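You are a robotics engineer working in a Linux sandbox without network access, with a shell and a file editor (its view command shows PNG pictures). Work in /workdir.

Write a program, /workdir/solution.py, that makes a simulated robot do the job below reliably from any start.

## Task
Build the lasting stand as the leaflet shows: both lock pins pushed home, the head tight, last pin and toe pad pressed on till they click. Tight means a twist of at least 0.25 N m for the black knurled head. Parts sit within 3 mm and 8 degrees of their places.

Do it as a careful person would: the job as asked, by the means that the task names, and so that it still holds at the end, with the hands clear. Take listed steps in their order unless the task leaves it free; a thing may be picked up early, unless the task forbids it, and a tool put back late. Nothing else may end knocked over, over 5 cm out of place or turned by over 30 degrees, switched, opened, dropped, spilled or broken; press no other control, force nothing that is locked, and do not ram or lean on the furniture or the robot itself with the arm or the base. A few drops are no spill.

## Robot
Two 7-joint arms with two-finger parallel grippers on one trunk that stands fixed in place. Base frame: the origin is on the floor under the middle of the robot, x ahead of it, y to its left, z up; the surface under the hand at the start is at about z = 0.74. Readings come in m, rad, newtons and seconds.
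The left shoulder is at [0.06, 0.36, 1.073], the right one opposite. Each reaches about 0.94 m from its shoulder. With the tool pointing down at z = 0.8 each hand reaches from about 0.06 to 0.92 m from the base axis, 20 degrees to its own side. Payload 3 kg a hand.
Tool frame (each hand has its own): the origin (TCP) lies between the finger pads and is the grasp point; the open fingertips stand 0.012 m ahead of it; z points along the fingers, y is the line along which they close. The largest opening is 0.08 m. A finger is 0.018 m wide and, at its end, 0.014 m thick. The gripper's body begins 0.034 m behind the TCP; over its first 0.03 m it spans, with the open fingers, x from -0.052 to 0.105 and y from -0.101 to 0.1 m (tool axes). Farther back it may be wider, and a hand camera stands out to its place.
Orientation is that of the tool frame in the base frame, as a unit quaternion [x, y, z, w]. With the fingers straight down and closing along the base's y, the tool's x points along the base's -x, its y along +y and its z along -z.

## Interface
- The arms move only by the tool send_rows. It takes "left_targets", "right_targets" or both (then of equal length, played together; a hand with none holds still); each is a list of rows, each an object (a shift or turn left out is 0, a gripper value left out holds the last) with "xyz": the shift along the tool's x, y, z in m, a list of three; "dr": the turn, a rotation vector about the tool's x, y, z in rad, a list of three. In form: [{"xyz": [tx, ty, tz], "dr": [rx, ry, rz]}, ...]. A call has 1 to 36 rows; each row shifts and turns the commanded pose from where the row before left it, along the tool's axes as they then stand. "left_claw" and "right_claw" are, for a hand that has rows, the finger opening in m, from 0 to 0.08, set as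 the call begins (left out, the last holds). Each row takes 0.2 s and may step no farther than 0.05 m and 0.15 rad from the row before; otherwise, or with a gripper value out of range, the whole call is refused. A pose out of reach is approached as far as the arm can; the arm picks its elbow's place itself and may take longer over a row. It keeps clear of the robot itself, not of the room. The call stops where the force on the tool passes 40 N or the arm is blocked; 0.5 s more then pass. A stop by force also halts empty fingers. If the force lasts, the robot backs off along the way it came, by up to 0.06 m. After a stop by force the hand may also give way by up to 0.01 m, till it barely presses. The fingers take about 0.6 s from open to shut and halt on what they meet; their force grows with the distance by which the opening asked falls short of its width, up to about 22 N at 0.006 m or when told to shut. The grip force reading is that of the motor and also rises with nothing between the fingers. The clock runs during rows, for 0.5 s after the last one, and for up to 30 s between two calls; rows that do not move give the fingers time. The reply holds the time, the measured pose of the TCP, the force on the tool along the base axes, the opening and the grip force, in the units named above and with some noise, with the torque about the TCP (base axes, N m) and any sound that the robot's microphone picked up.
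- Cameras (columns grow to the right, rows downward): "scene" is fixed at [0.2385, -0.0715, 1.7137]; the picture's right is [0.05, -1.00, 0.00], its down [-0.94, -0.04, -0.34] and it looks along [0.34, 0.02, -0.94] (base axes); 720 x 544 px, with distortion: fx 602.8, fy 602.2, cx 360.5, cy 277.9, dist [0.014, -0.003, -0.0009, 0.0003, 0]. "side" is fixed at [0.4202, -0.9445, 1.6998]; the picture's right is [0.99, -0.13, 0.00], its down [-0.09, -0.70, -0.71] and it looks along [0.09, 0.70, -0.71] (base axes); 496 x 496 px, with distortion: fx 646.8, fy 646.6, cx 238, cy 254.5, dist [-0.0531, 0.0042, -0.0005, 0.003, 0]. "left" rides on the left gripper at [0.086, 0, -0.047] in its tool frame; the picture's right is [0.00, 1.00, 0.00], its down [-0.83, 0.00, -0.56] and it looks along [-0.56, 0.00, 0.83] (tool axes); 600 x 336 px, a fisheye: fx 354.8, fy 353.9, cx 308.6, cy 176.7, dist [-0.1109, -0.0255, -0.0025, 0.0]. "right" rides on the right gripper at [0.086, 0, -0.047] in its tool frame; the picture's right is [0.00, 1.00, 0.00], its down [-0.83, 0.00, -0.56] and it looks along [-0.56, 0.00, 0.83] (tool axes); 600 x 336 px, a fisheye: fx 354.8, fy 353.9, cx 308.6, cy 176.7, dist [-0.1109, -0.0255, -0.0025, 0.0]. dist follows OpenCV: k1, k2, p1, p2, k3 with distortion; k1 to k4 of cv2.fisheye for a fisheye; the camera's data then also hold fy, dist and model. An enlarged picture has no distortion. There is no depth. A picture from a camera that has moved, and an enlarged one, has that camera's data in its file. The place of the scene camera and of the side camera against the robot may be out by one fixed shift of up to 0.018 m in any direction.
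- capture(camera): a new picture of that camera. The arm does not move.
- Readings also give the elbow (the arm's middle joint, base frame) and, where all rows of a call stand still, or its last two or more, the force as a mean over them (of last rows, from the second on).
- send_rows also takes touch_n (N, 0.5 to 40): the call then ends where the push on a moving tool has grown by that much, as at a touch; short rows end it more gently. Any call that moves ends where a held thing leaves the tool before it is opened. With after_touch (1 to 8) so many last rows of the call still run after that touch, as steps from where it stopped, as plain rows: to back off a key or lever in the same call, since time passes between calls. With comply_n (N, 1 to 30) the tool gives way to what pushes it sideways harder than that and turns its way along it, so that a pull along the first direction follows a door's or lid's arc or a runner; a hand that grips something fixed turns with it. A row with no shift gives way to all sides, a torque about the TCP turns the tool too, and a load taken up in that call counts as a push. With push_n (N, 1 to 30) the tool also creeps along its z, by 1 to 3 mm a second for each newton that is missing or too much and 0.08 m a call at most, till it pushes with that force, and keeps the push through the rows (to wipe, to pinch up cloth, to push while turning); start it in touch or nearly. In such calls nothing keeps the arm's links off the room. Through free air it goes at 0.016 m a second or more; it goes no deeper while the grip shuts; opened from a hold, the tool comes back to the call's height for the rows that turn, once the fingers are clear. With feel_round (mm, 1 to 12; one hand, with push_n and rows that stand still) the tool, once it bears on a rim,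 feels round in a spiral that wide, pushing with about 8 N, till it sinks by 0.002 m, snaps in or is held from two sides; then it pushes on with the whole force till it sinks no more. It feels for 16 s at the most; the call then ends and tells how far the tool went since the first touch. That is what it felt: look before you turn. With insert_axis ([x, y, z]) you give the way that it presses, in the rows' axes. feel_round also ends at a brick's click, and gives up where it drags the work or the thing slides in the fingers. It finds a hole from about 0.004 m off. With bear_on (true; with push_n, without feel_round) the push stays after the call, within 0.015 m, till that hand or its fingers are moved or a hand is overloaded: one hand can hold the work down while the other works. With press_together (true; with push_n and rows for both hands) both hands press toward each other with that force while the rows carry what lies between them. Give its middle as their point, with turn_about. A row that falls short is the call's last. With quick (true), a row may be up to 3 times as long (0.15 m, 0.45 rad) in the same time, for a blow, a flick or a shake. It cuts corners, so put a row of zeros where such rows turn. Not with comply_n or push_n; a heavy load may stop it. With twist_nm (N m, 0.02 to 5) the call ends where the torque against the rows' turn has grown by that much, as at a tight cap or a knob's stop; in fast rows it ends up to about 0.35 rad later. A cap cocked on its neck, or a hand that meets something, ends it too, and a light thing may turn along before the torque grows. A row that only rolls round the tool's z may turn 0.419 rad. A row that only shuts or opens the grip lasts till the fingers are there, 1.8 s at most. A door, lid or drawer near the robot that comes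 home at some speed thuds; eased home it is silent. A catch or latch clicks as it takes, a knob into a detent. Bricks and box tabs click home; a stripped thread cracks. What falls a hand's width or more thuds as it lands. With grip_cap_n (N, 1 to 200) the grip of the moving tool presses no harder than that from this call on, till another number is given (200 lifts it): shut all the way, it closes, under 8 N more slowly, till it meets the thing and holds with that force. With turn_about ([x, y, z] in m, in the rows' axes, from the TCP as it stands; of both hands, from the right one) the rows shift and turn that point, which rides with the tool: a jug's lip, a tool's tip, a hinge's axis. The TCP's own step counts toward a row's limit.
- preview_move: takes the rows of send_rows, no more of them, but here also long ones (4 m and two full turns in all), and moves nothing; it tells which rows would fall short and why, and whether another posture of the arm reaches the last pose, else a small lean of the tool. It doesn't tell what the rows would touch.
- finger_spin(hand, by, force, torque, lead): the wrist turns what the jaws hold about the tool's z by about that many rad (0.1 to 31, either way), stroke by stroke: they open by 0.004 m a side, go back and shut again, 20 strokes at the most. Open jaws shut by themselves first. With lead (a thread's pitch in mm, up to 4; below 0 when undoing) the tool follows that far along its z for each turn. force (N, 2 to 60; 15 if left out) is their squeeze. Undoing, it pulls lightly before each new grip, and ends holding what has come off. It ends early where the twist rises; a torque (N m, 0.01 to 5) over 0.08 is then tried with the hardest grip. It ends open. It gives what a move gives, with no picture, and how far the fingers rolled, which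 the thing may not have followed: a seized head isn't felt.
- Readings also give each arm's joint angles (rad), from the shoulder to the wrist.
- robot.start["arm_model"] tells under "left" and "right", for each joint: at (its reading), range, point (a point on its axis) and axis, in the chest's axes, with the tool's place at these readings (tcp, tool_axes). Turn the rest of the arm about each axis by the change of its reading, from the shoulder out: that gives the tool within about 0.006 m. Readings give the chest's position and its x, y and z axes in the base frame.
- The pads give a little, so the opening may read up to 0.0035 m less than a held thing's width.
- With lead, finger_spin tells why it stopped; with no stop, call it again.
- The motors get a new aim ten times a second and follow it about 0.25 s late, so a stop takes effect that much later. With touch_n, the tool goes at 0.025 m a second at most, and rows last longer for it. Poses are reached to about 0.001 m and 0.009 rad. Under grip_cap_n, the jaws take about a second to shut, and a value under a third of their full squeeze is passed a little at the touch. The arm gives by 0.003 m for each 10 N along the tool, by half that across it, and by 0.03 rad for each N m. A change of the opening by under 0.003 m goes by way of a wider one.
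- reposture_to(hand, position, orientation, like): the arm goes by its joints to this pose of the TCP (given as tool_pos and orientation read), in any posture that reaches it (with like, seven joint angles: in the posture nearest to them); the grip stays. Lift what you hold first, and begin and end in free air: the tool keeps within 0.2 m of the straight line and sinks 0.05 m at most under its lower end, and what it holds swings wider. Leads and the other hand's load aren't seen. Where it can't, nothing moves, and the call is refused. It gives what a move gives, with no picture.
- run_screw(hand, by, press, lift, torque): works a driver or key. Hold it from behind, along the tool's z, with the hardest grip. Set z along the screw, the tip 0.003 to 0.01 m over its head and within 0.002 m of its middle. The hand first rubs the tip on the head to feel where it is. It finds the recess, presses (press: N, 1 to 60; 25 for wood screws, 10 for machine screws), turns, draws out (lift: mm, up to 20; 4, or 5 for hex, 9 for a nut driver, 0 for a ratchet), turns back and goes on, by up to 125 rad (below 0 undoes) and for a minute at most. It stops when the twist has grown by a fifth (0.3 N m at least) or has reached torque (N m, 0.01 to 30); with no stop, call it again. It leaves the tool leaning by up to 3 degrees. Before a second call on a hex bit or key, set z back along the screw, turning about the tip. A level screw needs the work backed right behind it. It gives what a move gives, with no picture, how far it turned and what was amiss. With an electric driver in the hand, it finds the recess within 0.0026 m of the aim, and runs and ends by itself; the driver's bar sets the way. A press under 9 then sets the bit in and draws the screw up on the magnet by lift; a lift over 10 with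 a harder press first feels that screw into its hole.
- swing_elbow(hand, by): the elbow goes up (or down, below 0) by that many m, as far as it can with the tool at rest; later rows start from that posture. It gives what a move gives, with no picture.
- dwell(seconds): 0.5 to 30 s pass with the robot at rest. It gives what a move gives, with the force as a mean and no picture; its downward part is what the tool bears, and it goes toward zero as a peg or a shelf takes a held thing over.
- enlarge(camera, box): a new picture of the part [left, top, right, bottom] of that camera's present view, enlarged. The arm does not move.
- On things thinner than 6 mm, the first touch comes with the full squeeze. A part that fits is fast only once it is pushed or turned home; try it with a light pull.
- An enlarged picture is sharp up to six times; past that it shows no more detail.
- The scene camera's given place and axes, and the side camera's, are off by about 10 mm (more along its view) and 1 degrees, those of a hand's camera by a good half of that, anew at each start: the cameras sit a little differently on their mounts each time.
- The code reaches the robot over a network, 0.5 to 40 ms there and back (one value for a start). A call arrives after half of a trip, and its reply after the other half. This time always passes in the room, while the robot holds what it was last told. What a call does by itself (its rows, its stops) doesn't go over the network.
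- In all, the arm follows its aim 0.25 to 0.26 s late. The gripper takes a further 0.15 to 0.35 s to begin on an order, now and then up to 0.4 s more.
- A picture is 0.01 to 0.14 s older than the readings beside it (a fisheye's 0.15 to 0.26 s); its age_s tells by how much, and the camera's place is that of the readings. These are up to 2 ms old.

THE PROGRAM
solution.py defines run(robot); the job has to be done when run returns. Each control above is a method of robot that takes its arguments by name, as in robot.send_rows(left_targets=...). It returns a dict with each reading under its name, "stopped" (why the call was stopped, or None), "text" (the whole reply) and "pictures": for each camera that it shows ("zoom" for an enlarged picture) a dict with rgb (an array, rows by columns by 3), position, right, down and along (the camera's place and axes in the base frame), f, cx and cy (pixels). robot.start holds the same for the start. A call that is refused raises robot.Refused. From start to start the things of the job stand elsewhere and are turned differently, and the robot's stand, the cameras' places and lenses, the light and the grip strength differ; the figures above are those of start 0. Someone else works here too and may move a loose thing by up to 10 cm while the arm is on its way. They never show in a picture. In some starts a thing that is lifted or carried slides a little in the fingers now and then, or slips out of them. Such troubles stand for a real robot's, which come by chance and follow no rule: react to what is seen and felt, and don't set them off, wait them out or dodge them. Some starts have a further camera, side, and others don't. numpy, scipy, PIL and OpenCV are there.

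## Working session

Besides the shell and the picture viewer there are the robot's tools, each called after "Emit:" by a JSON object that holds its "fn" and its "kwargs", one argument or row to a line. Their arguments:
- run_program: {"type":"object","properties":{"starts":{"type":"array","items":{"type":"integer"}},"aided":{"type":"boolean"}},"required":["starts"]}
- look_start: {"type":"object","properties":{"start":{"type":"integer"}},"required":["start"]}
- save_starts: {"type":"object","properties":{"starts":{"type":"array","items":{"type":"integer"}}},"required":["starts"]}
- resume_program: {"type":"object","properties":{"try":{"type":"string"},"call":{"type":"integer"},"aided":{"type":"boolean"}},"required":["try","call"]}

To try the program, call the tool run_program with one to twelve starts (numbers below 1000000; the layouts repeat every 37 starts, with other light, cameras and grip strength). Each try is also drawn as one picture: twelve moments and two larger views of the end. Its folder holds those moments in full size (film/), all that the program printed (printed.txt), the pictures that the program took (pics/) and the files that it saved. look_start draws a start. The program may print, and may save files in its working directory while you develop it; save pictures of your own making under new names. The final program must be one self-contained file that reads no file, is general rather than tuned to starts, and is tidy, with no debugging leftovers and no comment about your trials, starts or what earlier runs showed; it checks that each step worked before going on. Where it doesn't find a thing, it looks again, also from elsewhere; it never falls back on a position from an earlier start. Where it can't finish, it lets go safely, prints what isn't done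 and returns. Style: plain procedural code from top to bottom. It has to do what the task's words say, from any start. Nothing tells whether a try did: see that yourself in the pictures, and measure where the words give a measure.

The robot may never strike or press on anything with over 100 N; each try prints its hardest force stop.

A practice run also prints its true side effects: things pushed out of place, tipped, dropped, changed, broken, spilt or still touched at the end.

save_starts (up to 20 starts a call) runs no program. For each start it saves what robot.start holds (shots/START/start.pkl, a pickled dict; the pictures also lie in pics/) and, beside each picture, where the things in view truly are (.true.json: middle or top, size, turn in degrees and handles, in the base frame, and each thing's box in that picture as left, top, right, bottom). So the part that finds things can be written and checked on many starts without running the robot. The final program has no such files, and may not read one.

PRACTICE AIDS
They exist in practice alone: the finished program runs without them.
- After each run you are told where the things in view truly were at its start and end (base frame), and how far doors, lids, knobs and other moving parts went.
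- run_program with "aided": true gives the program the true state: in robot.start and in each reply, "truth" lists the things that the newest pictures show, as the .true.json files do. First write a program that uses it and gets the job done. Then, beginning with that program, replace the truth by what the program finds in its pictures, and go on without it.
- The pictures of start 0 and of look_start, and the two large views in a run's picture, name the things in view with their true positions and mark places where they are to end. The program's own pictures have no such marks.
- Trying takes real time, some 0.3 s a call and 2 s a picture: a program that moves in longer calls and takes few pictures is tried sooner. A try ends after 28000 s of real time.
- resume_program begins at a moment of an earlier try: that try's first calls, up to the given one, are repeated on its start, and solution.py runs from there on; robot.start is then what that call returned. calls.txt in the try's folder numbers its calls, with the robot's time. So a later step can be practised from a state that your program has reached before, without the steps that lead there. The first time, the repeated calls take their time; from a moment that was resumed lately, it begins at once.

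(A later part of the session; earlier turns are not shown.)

```bash
cd /workdir/dev; cat src/c_seeing.py src/d_finding.py
```

```text
# ---------------------------------------------------------------- pictures

HAND_CAMERA = pose((85.8, 0, -47.4), np.transpose([[0, 1, 0], [-0.8268, 0, -0.5625], [-0.5625, 0, 0.8268]]))
CAMERAS = ("scene", *HANDS)


def camera_pose(picture):
    axes = np.c_[picture["right"], picture["down"], picture["along"]]
    return pose(1000 * np.array(picture["position"]), Rotation.from_matrix(axes).as_matrix())


def eye_of(view):
    return view.carrier @ view.mount.pose @ view.pose


def to_pixels(view, points):
    """Pixels of points that are given in the camera's frame."""
    return points[..., :2] / np.maximum(points[..., 2:], 1) * view.f + view.centre


def picture_box(lens, eye, point, radius):
    """The box in a camera's whole picture round a ball, or None if it is out of sight."""
    points = moved(inv(eye), point + radius * unit(lattice((1, 1, 1), 1)))
    angle = np.minimum(np.arctan2(norm(points[:, :2], axis=1), points[:, 2]), 1.2)
    if lens.get("model") == "fisheye":
        spread = angle * (1 + lens["dist"][0] * angle ** 2 + lens["dist"][1] * angle ** 4)
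    else:
        spread = np.tan(angle)
    pixels = unit(points[:, :2]) * spread[:, None] * lens["f"] + (lens["cx"], lens["cy"])
    pixels = np.clip(pixels, 0, lens["rgb"].shape[1::-1]).astype(int)
    return [*pixels.min(0).tolist(), *pixels.max(0).tolist()] if np.ptp(pixels, axis=0).min() >= 20 else None


def find_edges(rgb):
    """Edge points of a picture to a fraction of a pixel, and their normals."""
    image = cv2.GaussianBlur(np.log(rgb.astype(np.float32) + 25), (0, 0), 1)
    across, down = cv2.Scharr(image, -1, 1, 0, scale=1 / 32), cv2.Scharr(image, -1, 0, 1, scale=1 / 32)
    products = [cv2.transform(p, np.full((1, 3), 1 / 3)) for p in (across * across, across * down, down * down)]
    strength = np.sqrt(products[0] + products[2])
    aa, ad, dd = (cv2.GaussianBlur(p, (0, 0), 1) for p in products)
    angle = np.arctan2(2 * ad, aa - dd) / 2
    normal = np.dstack([np.cos(angle), np.sin(angle)])
    pixels = np.dstack(np.indices(strength.shape, np.float32)[::-1])
    far_a, near_a, near_b, far_b = (cv2.remap(strength, pixels + k * normal, None, cv2.INTER_LINEAR, borderValue=1)
                                    for k in (-3, -1, 1, 3))
    peak = (strength > near_a) & (strength >= near_b) & (strength - np.minimum(far_a, far_b) > 0.012)
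    offset = (near_a - near_b)[peak] / (near_a + near_b - 2 * strength - 1e-9)[peak] / 2
    return pixels[peak] + np.clip(offset, -1, 1)[:, None] * normal[peak], normal[peak]


def edge_keys(pixels, normals, weight):
    """Coordinates in which edge points are near when both their places and their directions are."""
    return np.c_[pixels, weight * (normals[:, 0] ** 2 - normals[:, 1] ** 2), weight * 2 * normals.prod(1)]


def with_edges(view, edges, normals):
    return Record(**{**vars(view), "edges": edges, "normals": normals, "tree": cKDTree(edge_keys(edges, normals, 6))})


def resampled(view, grain):
    """The view with pixels that are at least grain wide at the point looked at, and its edges."""
    scale = min(1.0, view.grain / grain)
    view = Record(**vars(view))
    view.rgb = cv2.resize(view.rgb, None, fx=scale, fy=scale, interpolation=cv2.INTER_AREA)
    view.f, view.centre, view.grain = view.f * scale, (view.centre + 0.5) * scale - 0.5, view.grain / scale
    return with_edges(view, *find_edges(view.rgb))


def gripper_pieces(job, hand):
    tool, out = tool_pose(job, hand), pose(Y * opening(job, hand) / 2)
    return [Record(shape=job.body, pose=tool), Record(shape=job.finger, pose=tool @ out),
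            Record(shape=job.finger, pose=tool @ about(Z, 180) @ out)]


def look(job, cameras, point, radius):
    """Enlarged views of a ball from those of the cameras that have it in sight."""
    views = []
    balls = np.vstack([arm_balls(job.arms[hand], joints_now(job, hand))[0] for hand in HANDS])
    for camera in cameras:
        carrier = tool_pose(job, camera) if camera in HANDS else pose()
        eye = carrier @ job.mounts[camera].pose
        box = picture_box(job.robot.start["pictures"][camera], eye, point, radius)
        behind_arm = camera not in HANDS and norm(np.cross(balls - point, unit(eye[:3, 3] - point)), axis=1).min() < 60
        if box is None or behind_arm:
            continue
        picture = job.robot.enlarge(camera=camera, box=box)["pictures"]["zoom"]
        view = Record(camera=camera, carrier=carrier, mount=job.mounts[camera], pose=pose(), rgb=picture["rgb"],
                      f=picture["f"], centre=np.array([picture["cx"], picture["cy"]]) - 0.5,
                      point=point, grain=max(moved(inv(eye), point)[2], 50) / picture["f"],
                      grippers=[piece for hand in HANDS for piece in gripper_pieces(job, hand)[hand == camera:]])
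        views.append(resampled(view, 0.25))
    return [view for view in views if len(view.edges)]


# ---------------------------------------------------------------- fitting shapes to edges

def hidden(points, eye, shape):
    """Which points a shape hides from the eye; all in the shape's frame."""
    result = np.zeros(len(points), bool)
    for planes in shape.planes:
        start, end = points @ planes[:, :3].T + planes[:, 3] + 0.1, planes[:, :3] @ eye + planes[:, 3] + 0.1
        crossing = start / (start - end + 1e-12)
        result |= np.where(start > end, crossing, 0).max(1, initial=0) < np.where(start > end, 1, crossing).min(1, initial=1)
    return result


def outline(shape, eye):
    """The numbers of the edge points that are drawn as edges for an eye, if nothing hides them."""
    first, second = (np.einsum("ij,ij->i", eye - shape.points, normals) > 0 for normals in shape.faces)
    return np.flatnonzero((first != second) | (first & shape.sharp))


def in_sight(view, points, blockers):
    eye = eye_of(view)
    pixels = to_pixels(view, moved(inv(eye), points))
    seen = np.all((pixels > 3) & (pixels < np.array(view.rgb.shape[1::-1]) - 4), 1)
    rays = unit(points - eye[:3, 3])
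    for blocker in view.grippers + blockers:
        toward = moved(blocker.pose, blocker.shape.middle) - eye[:3, 3]
        near = seen & (toward @ toward - (rays @ toward) ** 2 < blocker.shape.radius ** 2)
        if near.any():
            back = inv(blocker.pose)
            seen[near] = ~hidden(moved(back, points[near]), moved(back, eye[:3, 3]), blocker.shape)
    return seen


def known_things(job):
    return [thing for thing in job.things.values() if thing.pose is not None]


def visible_edges(job, view, thing):
    numbers = outline(thing.shape, (inv(thing.pose) @ eye_of(view))[:3, 3])
    return numbers[in_sight(view, moved(thing.pose, thing.shape.points[numbers]), known_things(job))]


def match_edges(view, thing, numbers):
    """For edge points of a thing: their places, the direction across each, how far along that direction
    the picture's nearest like edge lies, how unlike it is in all, and the length that each stands for."""
    eye = eye_of(view)
    relative = inv(eye) @ thing.pose
    points = moved(relative, thing.shape.points[numbers])
    pixels = to_pixels(view, points)
    across = np.cross(unit(points), thing.shape.along[numbers] @ relative[:3, :3].T)
    normals = unit(across[:, :2])
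    distance, nearest = view.tree.query(edge_keys(pixels, normals, 6))
    size = points[:, 2] / view.f * norm(unit(across)[:, :2], axis=1)
    miss = np.sum((view.edges[nearest] - pixels) * normals, 1) * size
    return (moved(eye, points), unit(across) @ eye[:3, :3].T, miss,
            np.maximum(np.abs(miss), (distance - 2) * size), thing.shape.length[numbers] * norm(across, axis=1))


def unknown(owner, shift, degrees, pivot=np.eye(4), prior=None):
    """A pose to be fitted, with how far it may lie from its prior, along and about the pivot's axes."""
    return Record(owner=owner, pivot=pivot, prior=owner.pose if prior is None else prior,
                  spread=np.r_[np.broadcast_to(shift, 3), np.radians(np.broadcast_to(degrees, 3))])


def wobble(view):
    return unknown(view, *((0.15, 0.06) if view.camera in HANDS else (0.3, 0.02)), prior=pose())


def adjust(job, views, things, unknowns, widths=(2.5, 1.5, 1, 0.7, 0.5, 0.4)):
    """Fits the unknown poses (of things, views and camera mounts) so that the things' edges fall on the
    pictures' edges. Edges count as long as they are within about the width of each round."""
    for round_number, width in enumerate(np.repeat(widths, 2)):
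        if round_number % 6 == 0:
            pairs = [(view, thing, visible_edges(job, view, thing)) for view in views for thing in things]
        firmness = np.concatenate([u.spread for u in unknowns]) ** -2
        matrix = np.diag(firmness)
        pull = -firmness * np.concatenate([twist_of(inv(u.prior @ u.pivot) @ u.owner.pose @ u.pivot) for u in unknowns])
        for view, thing, numbers in pairs:
            points, across, miss, unlike, length = match_edges(view, thing, numbers)
            weight = length / (1 + (unlike / max(width, view.grain)) ** 2) ** 2 / (0.3 + view.grain ** 2)
            slopes = np.zeros((len(points), len(pull)))
            chain = (thing, thing.pose, 1), (view, eye_of(view), -1), (view.mount, view.carrier @ view.mount.pose, -1)
            for k, u in enumerate(unknowns):
                for owner, frame, sign in chain:
                    if owner is u.owner:
                        frame = frame @ u.pivot
                        way = sign * across @ frame[:3, :3]
                        slopes[:, 6 * k:6 * k + 6] = np.c_[way, np.cross(moved(inv(frame), points), way)]
            matrix += slopes.T * weight @ slopes
            pull += slopes.T * weight @ miss
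        for u, step in zip(unknowns, np.linalg.solve(matrix, pull).reshape(-1, 6)):
            u.owner.pose = u.owner.pose @ u.pivot @ pose(step[:3]) @ turned(step[3:]) @ inv(u.pivot)


def edge_support(job, views, thing):
    """For each view, the length of the thing's edges that it shows and the length that it should show."""
    rows = []
    for view in views:
        *_, unlike, length = match_edges(view, thing, visible_edges(job, view, thing))
        rows.append((length @ np.exp(-(unlike / max(0.9, 1.5 * view.grain)) ** 2), length.sum()))
    return np.reshape(rows, (-1, 2)).T


# ---------------------------------------------------------------- finding things

EDGE_DIRECTIONS = 8
MARGIN = 80
SIDES = np.array([Z, -Z, X, -X, Y, -Y])
SLANTS = unit(np.array([way for way in lattice((1, 1, 1), 1) if way @ way > 1]))

# The usual value and the spread of log(red / green), log(blue / green) and log(brightness).
STEEL = (0.06, -0.11, 4.7), (0.14, 0.15, 0.7)
BLACK = (0.03, -0.06, 3.9), (0.17, 0.17, 0.55)
YELLOW = (0.23, -0.95, 4.4), (0.2, 0.45, 0.8)
WHITE = (0.05, -0.08, 5.2), (0.1, 0.13, 0.5)
COLOURS = {"foot": ((-0.38, -0.23, 4.5), (0.17, 0.15, 0.6)), "red pin": ((0.95, -0.22, 4.4), (0.45, 0.25, 0.8)),
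           "arm": ((-0.3, 0.4, 4.45), (0.25, 0.2, 0.8)), "tray": ((0.35, -0.4, 4.6), (0.25, 0.25, 0.7)),
           "column": STEEL, "last pin": STEEL, "post": STEEL, "head": BLACK, "pad": BLACK, "holder": YELLOW,
           "ring": YELLOW, "white pin": WHITE, "leaflet": WHITE}


def colour_likeness(view, thing):
    mixing = np.array([[1, -1, 0], [0, -1, 1], [1 / 3, 1 / 3, 1 / 3]])
    tones = cv2.transform(np.log(cv2.GaussianBlur(view.rgb.astype(np.float32), (0, 0), 1) + 10), mixing)
    usual, spread = np.float32(COLOURS[thing.name])
    return 1 / (1 + np.sum(((tones - usual) / spread) ** 2, -1) ** 2)


def sketch(view, thing):
    """Gives a coarse view maps of how well each pixel suits an edge of each direction, and the thing's colour."""
    directions = np.arctan2(*view.normals.T[::-1]) / np.pi * EDGE_DIRECTIONS
    maps = []
    for k in range(EDGE_DIRECTIONS):
        chosen = np.abs((directions - k + EDGE_DIRECTIONS / 2) % EDGE_DIRECTIONS - EDGE_DIRECTIONS / 2) < 1
        blank = np.ones(view.rgb.shape[:2], np.uint8)
        blank[tuple(np.round(view.edges[chosen]).astype(int).T[::-1])] = 0
        near = 1 / (1 + (np.minimum(cv2.distanceTransform(blank, cv2.DIST_L2, 3), 99) / 2) ** 2)
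        maps.append(near - 0.8 * cv2.GaussianBlur(near, (0, 0), 8))
    view.maps = np.pad([*maps, 0.5 * colour_likeness(view, thing)], ((0, 0), (MARGIN, MARGIN), (MARGIN, MARGIN)))
    return view


def template(view, shape, at):
    """Where in a sketch's maps the edges and the faces of a shape at this pose fall."""
    relative = inv(eye_of(view)) @ at
    eye = inv(relative)[:3, 3]
    numbers = outline(shape, eye)
    run = np.cumsum(shape.length[numbers])
    numbers = numbers[np.searchsorted(run, run[-1] * (np.arange(64) + 0.5) / 64)]
    numbers = numbers[~hidden(shape.points[numbers], eye, shape)]
    facing = shape.skin[np.sum((eye - shape.skin) * shape.normals, 1) > 0]
    points = moved(relative, np.vstack([shape.points[numbers], facing[::len(facing) // 24 + 1]]))
    across = np.cross(points[:len(numbers)], shape.along[numbers] @ relative[:3, :3].T)
    layers = np.full(len(points), EDGE_DIRECTIONS)
    layers[:len(numbers)] = np.round(np.arctan2(across[:, 1], across[:, 0]) / np.pi * EDGE_DIRECTIONS) % EDGE_DIRECTIONS
    columns, rows = np.clip(np.round(to_pixels(view, points)), -40, np.array(view.rgb.shape[1::-1]) + 39).astype(int).T + MARGIN
    return np.ravel_multi_index((layers, rows, columns), view.maps.shape)


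def scan(sketches, shape, poses, shifts):
    """Each pose with the shift that suits the sketches best, and its score; the best come first."""
    scores = np.zeros((len(poses), len(shifts)))
    for view in sketches:
        back = inv(eye_of(view))
        for score, at in zip(scores, poses):
            middle = moved(at, shape.middle)
            steps = np.round(to_pixels(view, moved(back, middle + shifts)) - to_pixels(view, moved(back, middle)))
            steps = (steps @ (1, view.maps.shape[2])).astype(int)
            score += view.maps.take(template(view, shape, at)[:, None] + steps, mode="clip").mean(0) / len(sketches)
    order = np.argsort(-scores.max(1))
    return (pose(shifts[scores.argmax(1)]) @ poses)[order], scores.max(1)[order]


def resting_poses(shape, sides, count=None, highest=40):
    """A shape lying at the origin with each of these sides up on which it could rest, turned all round."""
    turns = (all_round(count or int(8 + shape.radius / 3))[:, None] @ swing(sides, Z)).reshape(-1, 4, 4)
    poses = distinct(shape, turns @ pose(-shape.middle), len(turns), degrees=3)
    heights = -moved(poses, shape.skin)[..., 2].min(1)
    return (pose(np.outer(heights, Z)) @ poses)[(heights < highest) | (poses[:, 2, 2] > 0.99)]


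def levelled(shape, at):
    """The pose of a round shape rolled about its axis till its x axis is level."""
    return at @ about(Z, -np.degrees(np.arctan2(at[2, 0], at[2, 1]))) if shape.folds > 8 else at


def jostled(shape, poses, degrees, count):
    """The poses, and each of them turned a little about its middle in several ways."""
    turns = turned(np.radians(degrees) * np.random.default_rng(0).normal(size=(len(poses) * count, 3)))
    turns[::count] = pose()
    return np.repeat(poses, count, 0) @ pose(shape.middle) @ turns @ pose(-shape.middle)


def distinct(shape, poses, count, distance=8, degrees=20):
    """The first few poses that differ from each other."""
    kept = []
    while len(poses) and len(kept) < count:
        kept.append(poses[0])
        apart = norm(moved(poses, shape.middle) - moved(poses[0], shape.middle), axis=1)
        turn = angle_between(poses[:, :3, 2], poses[0, :3, 2]) if shape.folds > 8 else turn_between(poses, poses[0])
        poses = poses[(apart > distance) | (turn > degrees)]
    return np.array(kept)


def free(thing, shift=10, degrees=20):
    return unknown(thing, shift, degrees, pose(thing.shape.middle))


def level(thing, shift=30, degrees=10):
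    return unknown(thing, (shift, shift, 0.01), (0.01, 0.01, degrees))


def middle_of(thing):
    return moved(thing.pose, thing.shape.middle)


def share_shown(job, views, thing):
    shown, due = edge_support(job, views, thing).sum(1)
    return shown / (due + 20)


def play(job, thing):
    """How a thing of the stand can move: the foot slides on the board, and the column only rocks in the foot."""
    if thing.name == "column" and thing.seated:
        return unknown(thing, 0.01, 0.2, pose(20 * Z), seat_of(job, thing))
    return level(thing) if thing.name == "foot" else free(thing, 2, 2)


def refit(job, views, thing):
    """Follows a thing of the stand that may have shifted a little, if enough of it shows."""
    fits = [(0.3, thing.pose)]
    for thing.pose in [thing.pose, seat_of(job, thing)] if thing.seated else [thing.pose]:
        adjust(job, views, [thing], [play(job, thing)], (3, 2, 1, 0.7, 0.5))
        if thing.name != "column" or angle_between(thing.pose[:3, 2], Z) < 2.2 or not thing.seated:
            fits.append((share_shown(job, views, thing), thing.pose))
    share, thing.pose = max(fits, key=lambda fit: fit[0])
    return share


def compare(job, views, part, parent):
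    """Fits a part and its parent together, so that what the cameras are out by cancels."""
    refit(job, views, parent)
    adjust(job, views, [part, parent], [free(part, 1, 1), play(job, parent), *map(wobble, views)], (1, 0.7, 0.5))


def best_fit(job, views, thing, poses, widths=(3, 2, 1.5, 1, 0.7, 0.5), shift=10):
    """Fits a thing from each of these poses, keeps the best fit and tells the share of its edges that show."""
    fits = []
    for thing.pose in poses:
        adjust(job, views, [thing], [free(thing, shift)], widths)
        shown, due = edge_support(job, views, thing).sum(1)
        fits.append((shown - due / 2, shown / (due + 20), thing.pose))
    _, share, thing.pose = max(fits, key=lambda fit: fit[0])
    return share


def tell_ends_apart(job, views, thing):
    """Picks among the poses of a part that differ only in where its holes and grooves are."""
    turns = np.array([pose(), about(Z, 90), about(X, 180), about(Z, 90) @ about(X, 180)])
    poses = thing.pose @ pose(thing.shape.middle) @ turns @ pose(-thing.shape.middle)
    return best_fit(job, views, thing, poses, (1, 0.7, 0.5))


def inspect(job, views, thing, poses, reach):
    """Finds a part within reach of one of these poses, and tells the share of its edges that show."""
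    shape = thing.shape
    sketches = [sketch(resampled(view, 1.5), thing) for view in views]
    poses, _ = scan(sketches, shape, poses, lattice(reach, 4))
    for degrees, count in ((12, 8), (6, 6)):
        poses = jostled(shape, distinct(shape, poses, count), degrees * min(1, 50 / shape.radius), 12)
        poses, _ = scan(sketches, shape, poses, lattice((6, 6, 6), 2))
    return best_fit(job, views, thing, distinct(shape, poses, 5))


def inspect_place(job, views, thing, place):
    """Finds how a part lies on the table near a place."""
    fits = []
    for sides in (SIDES, SLANTS):
        inspect(job, views, thing, pose((*place[:2], BOARD)) @ resting_poses(thing.shape, sides), (24, 24, 16))
        fits.append((tell_ends_apart(job, views, thing), thing.pose))
        if not 0.25 < fits[0][0] < 0.66:
            break
    return max(fits, key=lambda fit: fit[0])


def unexplained(job, view, thing):
    """The view without the edges that belong to the other things, or are too long to belong to this one."""
    drawn, covered = np.zeros((2, *view.rgb.shape[:2]), np.uint8)
    pixels = tuple(np.int32(view.edges.round()).T[::-1])
    drawn[pixels] = 1
    longest = (2 * thing.shape.radius + 30) / view.grain
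    lines = cv2.HoughLinesP(cv2.dilate(drawn, np.ones((2, 2))), 1, 0.005, 50, minLineLength=longest, maxLineGap=2)
    if lines is not None:
        cv2.polylines(covered, lines.reshape(-1, 2, 2), False, 1)
    for other in known_things(job) + view.grippers:
        relative = inv(eye_of(view)) @ other.pose
        if other is job.things["board"]:
            numbers = visible_edges(job, view, other)
            ends = other.shape.points[numbers, None] + other.shape.along[numbers, None] * [[-3], [3]]
            cv2.polylines(covered, np.int32(to_pixels(view, moved(relative, ends)).round()), False, 1, 3)
        elif other is not thing:
            for solid in other.shape.solids:
                cv2.fillConvexPoly(covered, cv2.convexHull(np.int32(to_pixels(view, moved(relative, solid)))), 1)
    kept = cv2.dilate(covered, np.ones((3, 3)))[pixels] == 0
    return with_edges(view, view.edges[kept], view.normals[kept])


def table_tiles(job):
    return moved(job.things["board"].pose, np.array([(0, y, 0) for y in (-370, -75, 220)]))


def overview(job):
    if not job.overviews:
        for place in table_tiles(job):
            job.overviews += [resampled(view, 1.5) for view in look(job, CAMERAS, place, 260)]
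    return job.overviews


def likely_poses(job, thing):
    """The poses in which wide views of the table suggest a part; the likeliest come first."""
    cells = moved(job.things["board"].pose, lattice((240, 480, 0), 48) + (30, -150, 0))
    favour = np.ones(len(cells))
    if thing.pose is not None:
        favour += np.exp(-(norm((cells - middle_of(thing))[:, :2], axis=1) / 160) ** 2) / 2
    sketches = [sketch(unexplained(job, view, thing), thing) for view in overview(job)]
    clues = [{} for _ in cells]
    for view in sketches:
        interest = cv2.blur(np.maximum(view.maps[:-1].max(0), 0) ** 2 * view.maps[-1], (45, 45))
        for k in np.flatnonzero(in_sight(view, cells + 20 * Z, []) & (np.abs(cells - view.point)[:, 1] < 330)):
            if view.camera not in clues[k] or norm(cells[k] - view.point) < norm(cells[k] - clues[k][view.camera][1].point):
                column, row = to_pixels(view, moved(inv(eye_of(view)), cells[k] + 20 * Z)).astype(int) + MARGIN
                clues[k][view.camera] = interest[row, column], view
    worth = np.array([sum(np.sqrt(abs(value)) for value, _ in clue.values()) / (len(clue) + 0.5) for clue in clues])
    worth *= favour
    poses, found = resting_poses(thing.shape, SIDES), []
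    for k in np.argsort(-worth)[:min(40, np.sum(worth > 0.3 * worth.max()))]:
        views = [clues[k][camera][1] for camera in CAMERAS if camera in clues[k]]
        tried, _ = scan(views[:1], thing.shape, pose(cells[k]) @ poses, lattice((24, 24, 0), 3))
        tried, scores = scan(views, thing.shape, distinct(thing.shape, tried, 12, 6, 100), lattice((9, 9, 15), 3))
        found.append((scores[0] * favour[k] ** 0.5 * len(views) / (len(views) + 0.5), tried[0]))
    return distinct(thing.shape, np.array([at for _, at in sorted(found, key=lambda entry: -entry[0])]), 6, 30, 360)


def sightings(job, thing, hints):
    """Fits of a loose part: first where it was last seen or may have gone, then all over the table."""
    if thing.pose is not None:
        last, place = thing.pose, middle_of(thing)
        views = look(job, CAMERAS, place, thing.shape.radius + 35 + 2 * len(hints))
        yield best_fit(job, views, thing, [last, *hints]), thing.pose
        yield inspect(job, views, thing, jostled(thing.shape, last[None], 10, 30), (16, 16, 16)), thing.pose
        yield inspect_place(job, look(job, CAMERAS, np.r_[place[:2], BOARD + 15], thing.shape.radius + 45), thing, place)
    for guess in likely_poses(job, thing):
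        place = moved(guess, thing.shape.middle)
        yield inspect_place(job, look(job, CAMERAS, place, thing.shape.radius + 35), thing, place)


def has_room(job, thing, at):
    """Whether a part could be at a pose: not sunk into the table or the board, and not where another thing is."""
    points, board = moved(at, thing.shape.skin), job.things["board"]
    sunk = min(points[:, 2].min() - TABLE, outside(moved(inv(board.pose), points), board.shape.planes[0]).min()) < -4.5
    return not sunk and all(norm(moved(at, thing.shape.middle) - middle_of(other)) > 8
                            for other in known_things(job) if other is not thing)


def locate(job, thing, hints=()):
    """Finds a loose part with the hands where they are. Its pose is None if it was not found."""
    best = 0.47, None
    for share, at in sightings(job, thing, hints):
        if share > best[0] and has_room(job, thing, at):
            best = share, at
        if best[0] > 0.6:
            break
    thing.pose = best[1]
    if thing.pose is None:
        return False
    if thing.name == "ring" and thing.pose[2, 2] < 0:
        thing.pose = thing.pose @ pose(2 * thing.shape.middle) @ about(X, 180)
    thing.pose = levelled(thing.shape, thing.pose)
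    return True


def find_fixture(job, cameras, thing, place, reach):
    """Finds a thing that stands level near a place and faces the robot; tells the share of its edges that show."""
    views = [resampled(view, 2.5) for view in look(job, cameras, place, thing.shape.radius + reach)]
    sketches = [sketch(unexplained(job, view, thing), thing) for view in views]
    poses = pose(place + lattice((reach, reach, 0), 60))[:, None] @ about(Z, np.arange(-24, 25, 3))
    thing.pose = scan(sketches, thing.shape, poses.reshape(-1, 4, 4), lattice((30, 30, 0), 5))[0][0]
    adjust(job, views, [thing], [level(thing)], (6, 4, 3))
    return share_shown(job, views, thing)
```

```bash
cd /workdir/dev; cat src/f_handling.py src/g_job.py
```

```text
# ---------------------------------------------------------------- handling parts

def travel(job, hand, goal, load=None, **options):
    """Goes to a goal by way of a point above it, where the arm is straightened. A load tries the low way first."""
    heights = pose(np.outer(np.linspace(1, 0, 6), Z * np.clip(BOARD + 300 - goal[2, 3], 0, 100))) @ goal
    above = heights[np.argmax(np.isfinite(solve_arm(job.arms[hand], heights)[1]))]
    for target in [goal, above, goal][load is None:]:
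        if glide(job, hand, route(job, hand, target, load), 25 if load else 42, rests=2, **options)["stopped"]:
            break
        if target is above:
            straighten(job, hand, above)
        elif norm((tool_pose(job, hand) - goal)[:3, 3]) < 10 and joint_room(job.arms[hand], joints_now(job, hand)) > 0.08:
            return True
    return False


def park(job, hand):
    if any(travel(job, hand, watch_pose(job, hand)) for _ in range(3)):
        set_claw(job, hand, 80)


def let_go(job, hand, claw):
    set_claw(job, hand, max(claw, opening(job, hand) + 7))
    glide(job, hand, [tool_pose(job, hand) @ pose(-APPROACH * Z)], 8)


def holds(job, hand, part):
    """Whether the fingers still hold the part; if so, its pose follows the tool."""
    part.pose = tool_pose(job, hand) @ part.grip
    return opening(job, hand) > 3


def pick_up(job, part, move):
    """Grips a part, after a last look at it from close by."""
    hand, planned = move.hand, part.pose
    if not travel(job, hand, move.pick @ pose(-APPROACH * Z), claw=move.claws[0]):
        return False
    share = best_fit(job, look(job, HANDS, middle_of(part), part.shape.radius + 15), part, [planned])
    goal = nearest_fold(part.shape, part.pose, planned) if part.shape.folds > 8 else part.pose
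    goal = goal @ inv(planned) @ move.pick
    if share < 0.4 or norm((goal - move.pick)[:3, 3]) > 6 or turn_between(goal, move.pick) > 12:
        return False
    glide(job, hand, [goal @ pose(-APPROACH * Z), goal], 5, touch_n=6)
    if norm((tool_pose(job, hand) - goal)[:3, 3]) < 4:
        set_claw(job, hand, 0)
        if -4.5 < opening(job, hand) - move.width < 2.5:
            part.grip = inv(goal) @ part.pose
            return True
    let_go(job, hand, move.claws[0])
    return False


def measure_held(job, hand, part, parent=None):
    """Sees how a part sits in the fingers, and in the same pictures how its parent stands."""
    if not holds(job, hand, part):
        return False
    expected, tool = part.pose, tool_pose(job, hand)
    views = look(job, HANDS, (expected[:3, 3] + middle_of(part)) / 2 - 15 * Z, 50 + part.shape.radius / 2)
    adjust(job, views, [part], [free(part, 1, 0.01)], (1.5, 1, 0.7))
    unturned, share = part.pose, share_shown(job, views, part)
    turned_share = best_fit(job, views, part, [expected])
    if turned_share < 0.6:
        fitted = part.pose
        inspect(job, views, part, tool @ about(Y, np.arange(-70, 71, 5)) @ part.grip, (12, 12, 12))
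        turned_share = best_fit(job, views, part, [fitted, part.pose], (0.7, 0.5))
    if max(share, turned_share) < 0.4:
        part.pose = expected
        return False
    if off_goal(part, expected)[2] > 3 and turned_share < share + 0.1:
        part.pose = unturned
    if parent:
        compare(job, views, part, parent)
    part.grip = inv(tool) @ part.pose
    return True


def put_down(job, hand, part, goal, claw):
    """Sets a held part down on the board, till it is felt to touch."""
    if travel(job, hand, pose(20 * Z) @ goal @ inv(part.grip), part):
        if measure_held(job, hand, part):
            goal = nearest_fold(part.shape, goal, part.pose)
        if holds(job, hand, part):
            tool = goal @ inv(part.grip)
            glide(job, hand, [pose(15 * Z) @ tool, pose(3 * Z) @ tool], 4, touch_n=5)
            glide(job, hand, [pose(-8 * Z) @ tool], 0.8, touch_n=3)
    holds(job, hand, part)
    let_go(job, hand, claw)


def put_aside(job, hand, part):
    """Sets a held part down on a free spot, in the easiest way that its present grip allows."""
    maps, tool = terrain(job, part), tool_pose(job, hand)
    spot = free_spots(job, maps, part)[0]
    goals = pose(spot) @ resting_poses(part.shape, STEPS[part.name].sides, 12)
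    goals = (goals[:, None] @ all_round(part.shape.folds)).reshape(-1, 4, 4)
    costs = rate(job, maps, goals @ inv(part.grip), np.full(len(goals), opening(job, hand)))[HANDS.index(hand)]
    goal = goals[np.argmin(costs)]
    if np.isinf(costs.min()):
        lowest = moved(tool @ part.grip, part.shape.skin)[:, 2].min()
        goal = pose(spot - (*middle_of(part)[:2], lowest)) @ tool @ part.grip
    put_down(job, hand, part, goal, 0)


def push(job, hand, part, goal, short, pace, force):
    """Pushes a held part toward a goal till it is so far short of it, or till that force is felt."""
    reply = glide(job, hand, [goal @ pose(short * Z) @ inv(part.grip)], pace, touch_n=force)
    part.fast |= part.name in CLICKING and "snap" in reply["text"]
    return reply["stopped"]


def feel_for_hole(job, hand, part, goal, force):
    axis = -goal[:3, 2] @ tool_pose(job, hand)[:3, :3]
    reply = send(job, hand, [], rests=6, push_n=force, feel_round=2.5, insert_axis=axis.tolist())
    part.fast |= part.name in CLICKING and "heard: snap" in reply["text"]


def line_up(job, hand, part, goal, gap):
    """Moves a held part onto a goal's axis, a gap short of the goal; if it is nearer, it draws back first."""
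    for _ in range(4):
        drawn_back = pose(max(gap - off_goal(part, goal)[0], 0) * goal[:3, 2]) @ part.pose
        reply = glide(job, hand, [drawn_back, goal @ pose(gap * Z)] @ inv(part.grip), 4, rests=2, touch_n=6)
        if reply["stopped"] or not holds(job, hand, part) or off_goal(part, goal)[1] < 0.45:
            break


def slide_home(job, hand, part):
    """Lines a held part up with its parent and pushes it on, looking again after each move. The white pin is only
    pushed lightly, as far as it goes freely, since a hard push at the toe would turn the whole stand."""
    step, lightly = STEPS[part.name], part.name == "white pin"
    pushes, corrections, touching = 0, 0, False
    while measure_held(job, hand, part, job.things[step.parent]):
        goal = nearest_fold(part.shape, release_pose(job, part), part.pose)
        short, beside, turn = off_goal(part, goal)
        entered, force = short < step.depth - 2 and beside < 12, step.force + (0.1 if lightly else 1) * pushes
        if touching and entered and short < (16 if lightly else step.slack + 0.3) and is_fast(part):
            return True
        if turn > 30 or pushes == 8 or corrections == 6:
            return False
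        if entered and not lightly:
            gap = short if turn > 4 and short > 4 and not corrections else None
        elif beside > 3 or turn > 8:
            gap = max(short + 2, step.depth + 3) if is_engaged(job, part) else step.clear + 4
        elif touching:
            gap = step.depth + 3 if lightly or pushes % 2 == 0 else None
        else:
            astray = beside > 0.8 + 0.2 * corrections or turn > 1.5 + 0.5 * corrections
            gap = step.depth + 3 if astray or short > step.depth + 7 else None
        if gap is not None:
            line_up(job, hand, part, goal, gap)
            corrections, touching = corrections + 1, False
            continue
        if part.name in CLICKING and entered:
            push(job, hand, part, goal, -12, 0.6, 18 + 2 * pushes)
        elif touching and pushes % 2 and (short > 4 or not entered):
            feel_for_hole(job, hand, part, goal, force)
        elif short < 6 or not push(job, hand, part, goal, 3, 1.5, force):
            push(job, hand, part, goal, {"ring": 0, "white pin": -1.5}.get(part.name, -8), 0.6, force)
        pushes, corrections, touching = pushes + 1, 0, True
    return False


def is_fast(part):
    return part.fast or part.name not in CLICKING


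def press_in(job, pin, move):
    """Presses a lock pin that is in its hole the rest of the way home, with the tips of the shut fingers."""
    tool = pin.pose @ pose(turn=(inv(pin.pose) @ move.pick)[:3, :3])
    corners = moved(tool, np.array([[-8, 0, 10], [8, 0, 10]]))
    corner = corners[np.argmin(corners @ pin.pose[:3, 2])]
    before, beyond = moved(pin.pose, 34 * Z), moved(seat_of(job, pin), 20 * Z)
    if not travel(job, move.hand, pose(before - corner) @ tool, claw=0):
        return False
    glide(job, move.hand, [pose(beyond - corner) @ tool], 0.8, touch_n=STEPS[pin.name].force)
    glide(job, move.hand, [pose(before - corner) @ tool], 4)
    return True


def is_engaged(job, part):
    """Whether a part is on its parent, however far."""
    if part.pose is None or job.things[STEPS[part.name].parent].pose is None:
        return False
    short, beside, turn = off_goal(part, release_pose(job, part))
    return -14 < short < STEPS[part.name].clear - 1 and beside < 12 and turn < 45


def tighten(job, hand, head):
    """Screws the head down, centring the fingers on the column before each run of strokes."""
    column = job.things["column"]
    set_claw(job, hand, 48)
    for _ in range(6):
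        on_axis = seat_of(job, head) @ pose(Z * (off_goal(head, seat_of(job, head))[0] + 19)) @ DOWN
        glide(job, hand, [nearest_fold(head.shape, on_axis, tool_pose(job, hand))], 3, touch_n=8)
        reply = command(job, "finger_spin", hand=hand, by=31, force=20, torque=0.4, lead=1.5)
        views = look(job, HANDS, middle_of(head) - 30 * Z, 80)
        if best_fit(job, views, head, [head.pose, pose(-4 * Z) @ head.pose]) < 0.3 or not is_engaged(job, head):
            return
        refit(job, views, column)
        if "torque asked" in str(reply["stopped"]):
            head.fast = off_goal(head, seat_of(job, head))[0] < 2
            return


def bring_to_seat(job, part, move, goal, in_place):
    """Takes a held part to its seat. If it doesn't go on, it is put down again."""
    hand, clear = move.hand, STEPS[part.name].clear + 14
    arrived = in_place or travel(job, hand, goal @ pose(clear * Z) @ inv(part.grip), part)
    if arrived and slide_home(job, hand, part):
        if part.name == "head":
            tighten(job, hand, part)
    elif holds(job, hand, part) and not is_engaged(job, part):
        job.failures[hand].append(move.place)
        if arrived:
            way_out = max(clear - off_goal(part, goal)[0], 10) * goal[:3, 2]
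            glide(job, hand, [pose(way_out) @ tool_pose(job, hand)], 4, touch_n=8)
        return put_aside(job, hand, part)
    let_go(job, hand, move.claws[1])


def carry_out(job, part, move):
    """Makes one move of a part and takes the hand back to where it waits."""
    hand, in_place = move.hand, move.seating and is_engaged(job, part)
    goal, part.fast = move.place @ inv(move.pick) @ part.pose, False
    pressing = in_place and part.name in LOCK_PINS and off_goal(part, goal)[2] < 12
    if not (press_in if pressing else pick_up)(job, part, move):
        job.failures[hand].append(move.pick)
    elif not pressing:
        if not in_place:
            glide(job, hand, [pose(28 * Z) @ tool_pose(job, hand)], 5)
        if holds(job, hand, part) and move.seating:
            bring_to_seat(job, part, move, goal, in_place)
        elif holds(job, hand, part):
            put_down(job, hand, part, goal, move.claws[1])
    park(job, hand)


# ---------------------------------------------------------------- the job

def prepare(robot):
    start = robot.start
    body, finger = gripper_shapes()
    mounts = {hand: Record(pose=HAND_CAMERA) for hand in HANDS}
    mounts["scene"] = Record(pose=camera_pose(start["pictures"]["scene"]))
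    things = {name: Record(name=name, shape=shape, pose=None, seated=False, fast=False)
              for name, shape in kit_shapes().items()}
    job = Record(robot=robot, reading=dict(start), overviews=[], things=things, mounts=mounts, body=body,
                 finger=finger, failures={hand: [] for hand in HANDS},
                 arms={hand: read_arm(start, hand) for hand in HANDS})
    for name in STEPS:
        things[name].grips = list_grips(job, things[name])
    return job


def find_foot(job):
    """Finds the foot anywhere in front of the robot, with whichever camera shows it."""
    return any(find_fixture(job, [camera], job.things["foot"], WORK_PLACE, 240) > 0.55 for camera in CAMERAS)


def calibrate(job):
    """Finds the foot and the board, and from views of them how each camera really sits on its mount."""
    foot, board = job.things["foot"], job.things["board"]
    for hand in HANDS:
        glide(job, hand, sweep(job, hand, watch_pose(job, hand)), 42, rests=2)
    if not find_foot(job):
        return False
    place, views, board.pose = middle_of(foot), [], pose(foot.pose[:3, 3])
    for hand in HANDS:
        for goal in calibration_poses(job, hand):
            glide(job, hand, sweep(job, hand, goal), 42, rests=2)
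            views += look(job, [hand], place, 125)
        glide(job, hand, sweep(job, hand, watch_pose(job, hand)), 42, rests=2)
        straighten(job, hand, watch_pose(job, hand))
    views += look(job, CAMERAS, place, 135)
    for view in views:
        seen = Record(name="foot", shape=foot.shape)
        coarse = sketch(resampled(view, 2), foot)
        seen.pose = scan([coarse], foot.shape, foot.pose @ about(Z, [-3, 0, 3]), lattice((45, 45, 0), 3))[0][0]
        view.pose = inv(eye_of(view)) @ foot.pose @ inv(seen.pose) @ eye_of(view)
        adjust(job, [view], [foot], [unknown(view, 10, 1)], (5, 3, 2, 1.5, 1, 0.7, 0.5))
    unknowns = [level(foot), unknown(job.mounts["scene"], 15, 1), *(unknown(job.mounts[h], 6, 0.5) for h in HANDS)]
    board.pose = None
    adjust(job, views, [foot], [*unknowns, *map(wobble, views)], (1, 1, 0.7, 0.5))
    board.pose = foot.pose
    views += [view for tile in table_tiles(job) for view in look(job, ["scene"], tile, 260)]
    adjust(job, views, [board], [level(board)], (6, 3, 2))
    adjust(job, views, [foot, board], [*unknowns, level(board), *map(wobble, views)], (1.5, 1, 0.7, 0.5))
    job.things["label"].pose = board.pose
    return share_shown(job, views, foot) > 0.6


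def find_neighbour(job, thing):
    """Finds the leaflet behind the board, or the tray of heels to its right."""
    place = {"leaflet": (300, 60, TABLE - BOARD), "tray": (200, -570, TABLE - BOARD)}[thing.name]
    find_fixture(job, CAMERAS, thing, moved(job.things["board"].pose, np.array(place)), 60)


def search(job, part):
    """Finds a part, which may have slid on toward its seat. If it doesn't show from where the hands wait,
    they look from above the board."""
    last, hints = part.pose, []
    if is_engaged(job, part):
        seat = nearest_fold(part.shape, seat_of(job, part), part.pose)
        hints = seat @ pose(np.outer(np.arange(0, off_goal(part, seat)[0] - 2, 5), Z))
    found = locate(job, part, hints)
    for hand in HANDS:
        for x in (-120, 0):
            if not found:
                side = np.sign(job.arms[hand].points[0, 1])
                above = job.things["board"].pose @ pose((x, side * 220 - 45, 330))
                travel(job, hand, above @ about(Y, -25) @ DOWN)
                part.pose = last
                found = locate(job, part, hints)
                park(job, hand)
    return found


def take_stock(job):
    """Finds everything on the table; the post and the last pin are looked for in the rack's holes first."""
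    things = job.things
    for name in ("leaflet", "tray"):
        find_neighbour(job, things[name])
    for name in ("post", "last pin", "arm", "holder", "red pin", "ring", "column", "pad", "head", "white pin"):
        if name in RACK_HOLES:
            things[name].pose = things["board"].pose @ pose(RACK_HOLES[name])
        locate(job, things[name])
    return all([things[name].pose is not None or search(job, things[name]) for name in STEPS])


def review(job):
    """Sees whether everything still is where it was, and finds again what is not."""
    foot = job.things["foot"]
    built = [thing for thing in job.things.values() if thing.seated]
    views, before = look(job, CAMERAS, moved(foot.pose, np.array([0, -50, 80])), 160), foot.pose
    if refit(job, views, foot) < 0.4:
        find_fixture(job, CAMERAS, foot, before[:3, 3], 120)
        views = look(job, CAMERAS, moved(foot.pose, np.array([0, -50, 80])), 160)
    for part in built:
        part.pose = foot.pose @ inv(before) @ part.pose
    for part in built:
        refit(job, views, part)
    views = [view for tile in table_tiles(job) for view in look(job, ["scene"], tile, 260)]
    for name in ("leaflet", "tray", *STEPS):
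        thing = job.things[name]
        if not thing.seated and thing.pose is not None and share_shown(job, views, thing) < 0.3:
            (locate if name in STEPS else find_neighbour)(job, thing)


def is_home(job, part):
    """Looks closely whether a part sits in its seat, and is fast if it has to be."""
    if not is_engaged(job, part):
        return False
    views = look(job, CAMERAS, part.pose[:3, 3], 50 + part.shape.radius / 2)
    if refit(job, views, part) < 0.35:
        return False
    compare(job, views, part, job.things[STEPS[part.name].parent])
    if part.shape.folds == 2:
        part.pose = nearest_fold(part.shape, part.pose, seat_of(job, part))
    short, beside, turn = off_goal(part, seat_of(job, part))
    fast = part.fast or part.name not in ("head", *CLICKING)
    return fast and short < STEPS[part.name].slack and beside < 4 and turn < 8


def fit_part(job, part):
    """Brings a part into its seat, in as many moves as that takes."""
    part.seated = is_home(job, part)
    for _ in range(10):
        if part.seated:
            break
        review(job)
        move = search(job, part) and plan_move(job, part)
        if not move:
            break
        carry_out(job, part, move)
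        part.seated = search(job, part) and is_home(job, part)
    return part.seated


def make_room(job):
    """Moves parts to the front that could not be reached once the stand is in the way."""
    for name in list(STEPS)[1:]:
        part = job.things[name]
        for _ in range(4):
            move = plan_move(job, part)
            if not move:
                break
            carry_out(job, part, move)
            if not search(job, part):
                break


def build(job):
    """Takes the leaflet's steps in order. The lock pins sit loosely, so they are checked again after each step."""
    for name in STEPS:
        pins = [pin for pin in LOCK_PINS if job.things[pin].seated]
        if not all(fit_part(job, job.things[part]) for part in (name, *pins)):
            return


def run(robot):
    job = prepare(robot)
    if calibrate(job) and take_stock(job):
        make_room(job)
        build(job)
    missing = [name for name in STEPS if not job.things[name].seated]
    print("Not done: " + ", ".join(missing) if missing else "The stand is built.")
```

```bash
cd /workdir/dev; cat t1.py | head -40; cat t8.py; cat ed.py; cat mk.sh; cat lg.py
```

```text
from off import *
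K=kit_shapes(); B,Fi=gripper_shapes()
def mkjob(d):
    st=d['start']
    job=Record(robot=Record(start=st,enlarge=None),reading=dict(st),overviews={},arms={h:read_arm(st,h) for h in HANDS},body=B,finger=Fi,things={n:Record(name=n,shape=s,pose=None) for n,s in K.items()},mounts={h:Record(pose=HAND_CAMERA) for h in HANDS})
    job.mounts['scene']=Record(pose=camera_pose(st['pictures']['scene'])); return job
def cal(job,d):
    foot=job.things['foot']; foot.pose=pose(d['S']+(1,-1,0)); board=job.things['board']
    V=views_of(job,d,'cal')+views_of(job,d,'foot')
    for v in V:
        c=resampled(v,2); best=None
        for o in (lattice((30,30,0),15) if v.camera=='scene' else lattice((8,8,0),8)):
            c.pose=pose(o); adjust(job,[c],[foot],[unknown(c,10,.1)],(8,5,3,2)); s=edge_support(job,[c],foot)[0][0]
            if best is None or s>best[0]: best=(s,c.pose)
        v.pose=best[1]; adjust(job,[v],[foot],[unknown(v,10,.6)])
    U=[unknown(foot,(30,30,.3),(.01,.01,10))]+[unknown(job.mounts[h],6,.5) for h in HANDS]+[unknown(job.mounts['scene'],15,1)]
    adjust(job,V,[foot],U+[wobble(v) for v in V],(1,1,.7,.5))
    board.pose=foot.pose; U+=[unknown(board,(3,3,.3),(.01,.01,1))]
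    V+=views_of(job,d,'tile','scene')
    adjust(job,V,[foot,board],U+[wobble(v) for v in V],(1.5,1,.7,.5))
    return V
if __name__=='__main__':
  for sol.HALF in (0,.5):
    E=[];W=[];M={}
    for f in SETS:
        d=load(f); job=mkjob(d); t=time.time(); V=cal(job,d); foot=job.things['foot']
        e=twist_of(inv(pose(d['S']))@foot.pose)*[1,1,1,1e3,1e3,1e3]; E.append(e); s=edge_support(job,V,foot); W.append([twist_of(v.pose)*[1,1,1,1e3,1e3,1e3] for v in V])
        print(d['id'],e[[0,1,2,5]],twist_of(inv(pose(d['S']))@job.things['board'].pose)[:3],(s[0]/(s[1]+1))[:9],'%.1f'%(time.time()-t))
        M[d['id']]=({k:m.pose for k,m in job.mounts.items()},foot.pose,job.things['board'].pose)
    print(np.mean(E,0),np.std(E,0)); print(np.sqrt(np.mean(np.square(W),0))[[0,1,2,6,7,8,9]])
    pickle.dump(M,open('cal%d.pkl'%(sol.HALF*2),'wb'))
  sheet([draw(job,v,[foot,job.things['board']]) for v in V],'/tmp/m.png',4)
from t3 import *
R={**pickle.load(open('poses0.pkl','rb')),**pickle.load(open('poses1.pkl','rb'))}; G={}
def desc(job,m,t):
    g=t.grips.tools[m.grip]; tl=lambda T:angle_between(T[:3,2],-Z)*np.sign(T[2,0]+1e-6)
    return '%s w%.0f %.0f>%.0f'%(m.hand[0],m.width,tl(m.pick),tl(m.place))
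def chain(job,t):
    o=[]
    for k in range(5):
        t.pose=levelled(t.shape,t.pose); m=plan_move(job,t)
        if m is None: o.append('NONE'); break
        o.append(desc(job,m,t)); t.pose=m.place@inv(m.pick)@t.pose
        if m.seating: break
    t.pose=seat_of(job,t); t.seated=True; return t.name[:4]+' '+' + '.join(o).replace(', ',',')
def scene(f):
    d,job=setup(f); views_of(job,d,'foot')
    for (i,n),p in R.items():
        if i==d['id'] and n!='foot': job.things[n].pose=p
    r=job.things['ring']
    if r.pose[2,2]<0: r.pose=r.pose@pose(12*Z)@about(X,180)
    for n in STEPS:
        t=job.things[n]; t0=time.time()
        if n not in G: G[n]=list_grips(job,t); print(n,len(G[n].widths),'%.1f'%(time.time()-t0),end='; ')
        t.grips=G[n]; t.seated=False; t.pose=levelled(t.shape,t.pose)
    return d,job
def early(job):
    o=''
    for n in list(STEPS)[1:]:
        t=job.things[n]; m=plan_move(job,t)
        if m: o+='EARLY %s %s '%(n,desc(job,m,t)); t.pose=m.place@inv(m.pick)@t.pose
    return o
if __name__=='__main__':
  for f in SETS[int(sys.argv[1])::2]:
    d,job=scene(f); t0=time.time()
    print(d['id'],d['S'][:2].round(),early(job),' | '.join(chain(job,job.things[n]) for n in STEPS),'%.0f'%(time.time()-t0),flush=True)
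import glob
def rep(old,new,count=1):
    hits=[f for f in sorted(glob.glob('/workdir/dev/src/*.py'))+['/workdir/dev/debug.py'] if old in open(f).read()]
    assert len(hits)==1,(hits,old[:80]); s=open(hits[0]).read(); assert s.count(old)==count,(s.count(old),old[:80])
    open(hits[0],'w').write(s.replace(old,new))
def fun(name,new):
    for f in sorted(glob.glob('/workdir/dev/src/*.py')):
        s=open(f).read(); a=s.find('\ndef %s('%name)
        if a>=0:
            b=s.find('\n\n\n',a+1); b=len(s)-1 if b<0 else b
            open(f,'w').write(s[:a+1]+new.strip('\n')+s[b:] if new else s[:a-2]+s[b:]); return
    raise KeyError(name)
#!/bin/bash
cd /workdir/dev
if [ "$1" = final ]; then cat src/*.py > ../solution.py; else cat src/*.py debug.py > ../solution.py; fi
if [ -n "$1" ] && [ "$1" != final ]; then sed -i "s#^RESUME=None#RESUME='/workdir/runs/$1'#" ../solution.py; fi
python3 -m py_compile ../solution.py; python3 -m pyflakes ../solution.py 2>/dev/null | head; rm -rf ../__pycache__
import sys,re,glob,os
def brief(d,a=0,b=1e9,level=1):
    out=[]; began=False
    for l in open(d+'/log.txt'):
        m=re.match(r'\s*(\d+) (.*)',l)
        if not m: continue
        t=int(m[1]); s=re.sub(r'\s+',' ',m[2]).strip().replace('[ ','[').replace(' ]',']')
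        if not a<=t<=b: continue
        if re.search(r'fixture (tray|leaf|foot 0\.[6-9])|repost . None|travel True|^locate.* 0\.[6-9]\d$|calibrate True',s): continue
        s=re.sub(r' F \[[^]]*\]| ?slid \[[^]]*\] \[[^]]*\]|; the commanded pose.*measured one|stopped in row \d+ \((left|right) han?d?\)?:?| real \d+$|send_r ','',s)
        s=s.replace('it sank and bears again, or is held from two sides','sank').replace('held sh ','').replace(' off ','').replace('the twist at the wrist rose to the torque asked for','TIGHT').replace('heard: ','').replace('the held thing left the tool','SLIP')
        s=re.sub(r' op [\d.]+$','',s); s=re.sub(r'\b0\.(\d\d)\b',r'\1',s); s=re.sub(r'\.( |\])',r'\1',s); s=re.sub(r' +',' ',s)
        if s.startswith('PLAN'): s=re.sub(r' \[16 16\]|(?<=left) seat|(?<=right) seat','',s[5:]); out.append('\n%d %s:'%(t,s))
        elif s.startswith('pick True'): pass
        elif 'HOME' in s: out.append(re.sub(r' (False|True)$','',s).replace('HOME red pin','R').replace('HOME white pin','W')+'|')
        else: out.append(s+'|')
    return ''.join(out)
if __name__=='__main__':
    for d in sorted(glob.glob('/workdir/runs/%s*'%sys.argv[1])): print('==',os.path.basename(d),brief(d,*map(int,sys.argv[2:])))
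```

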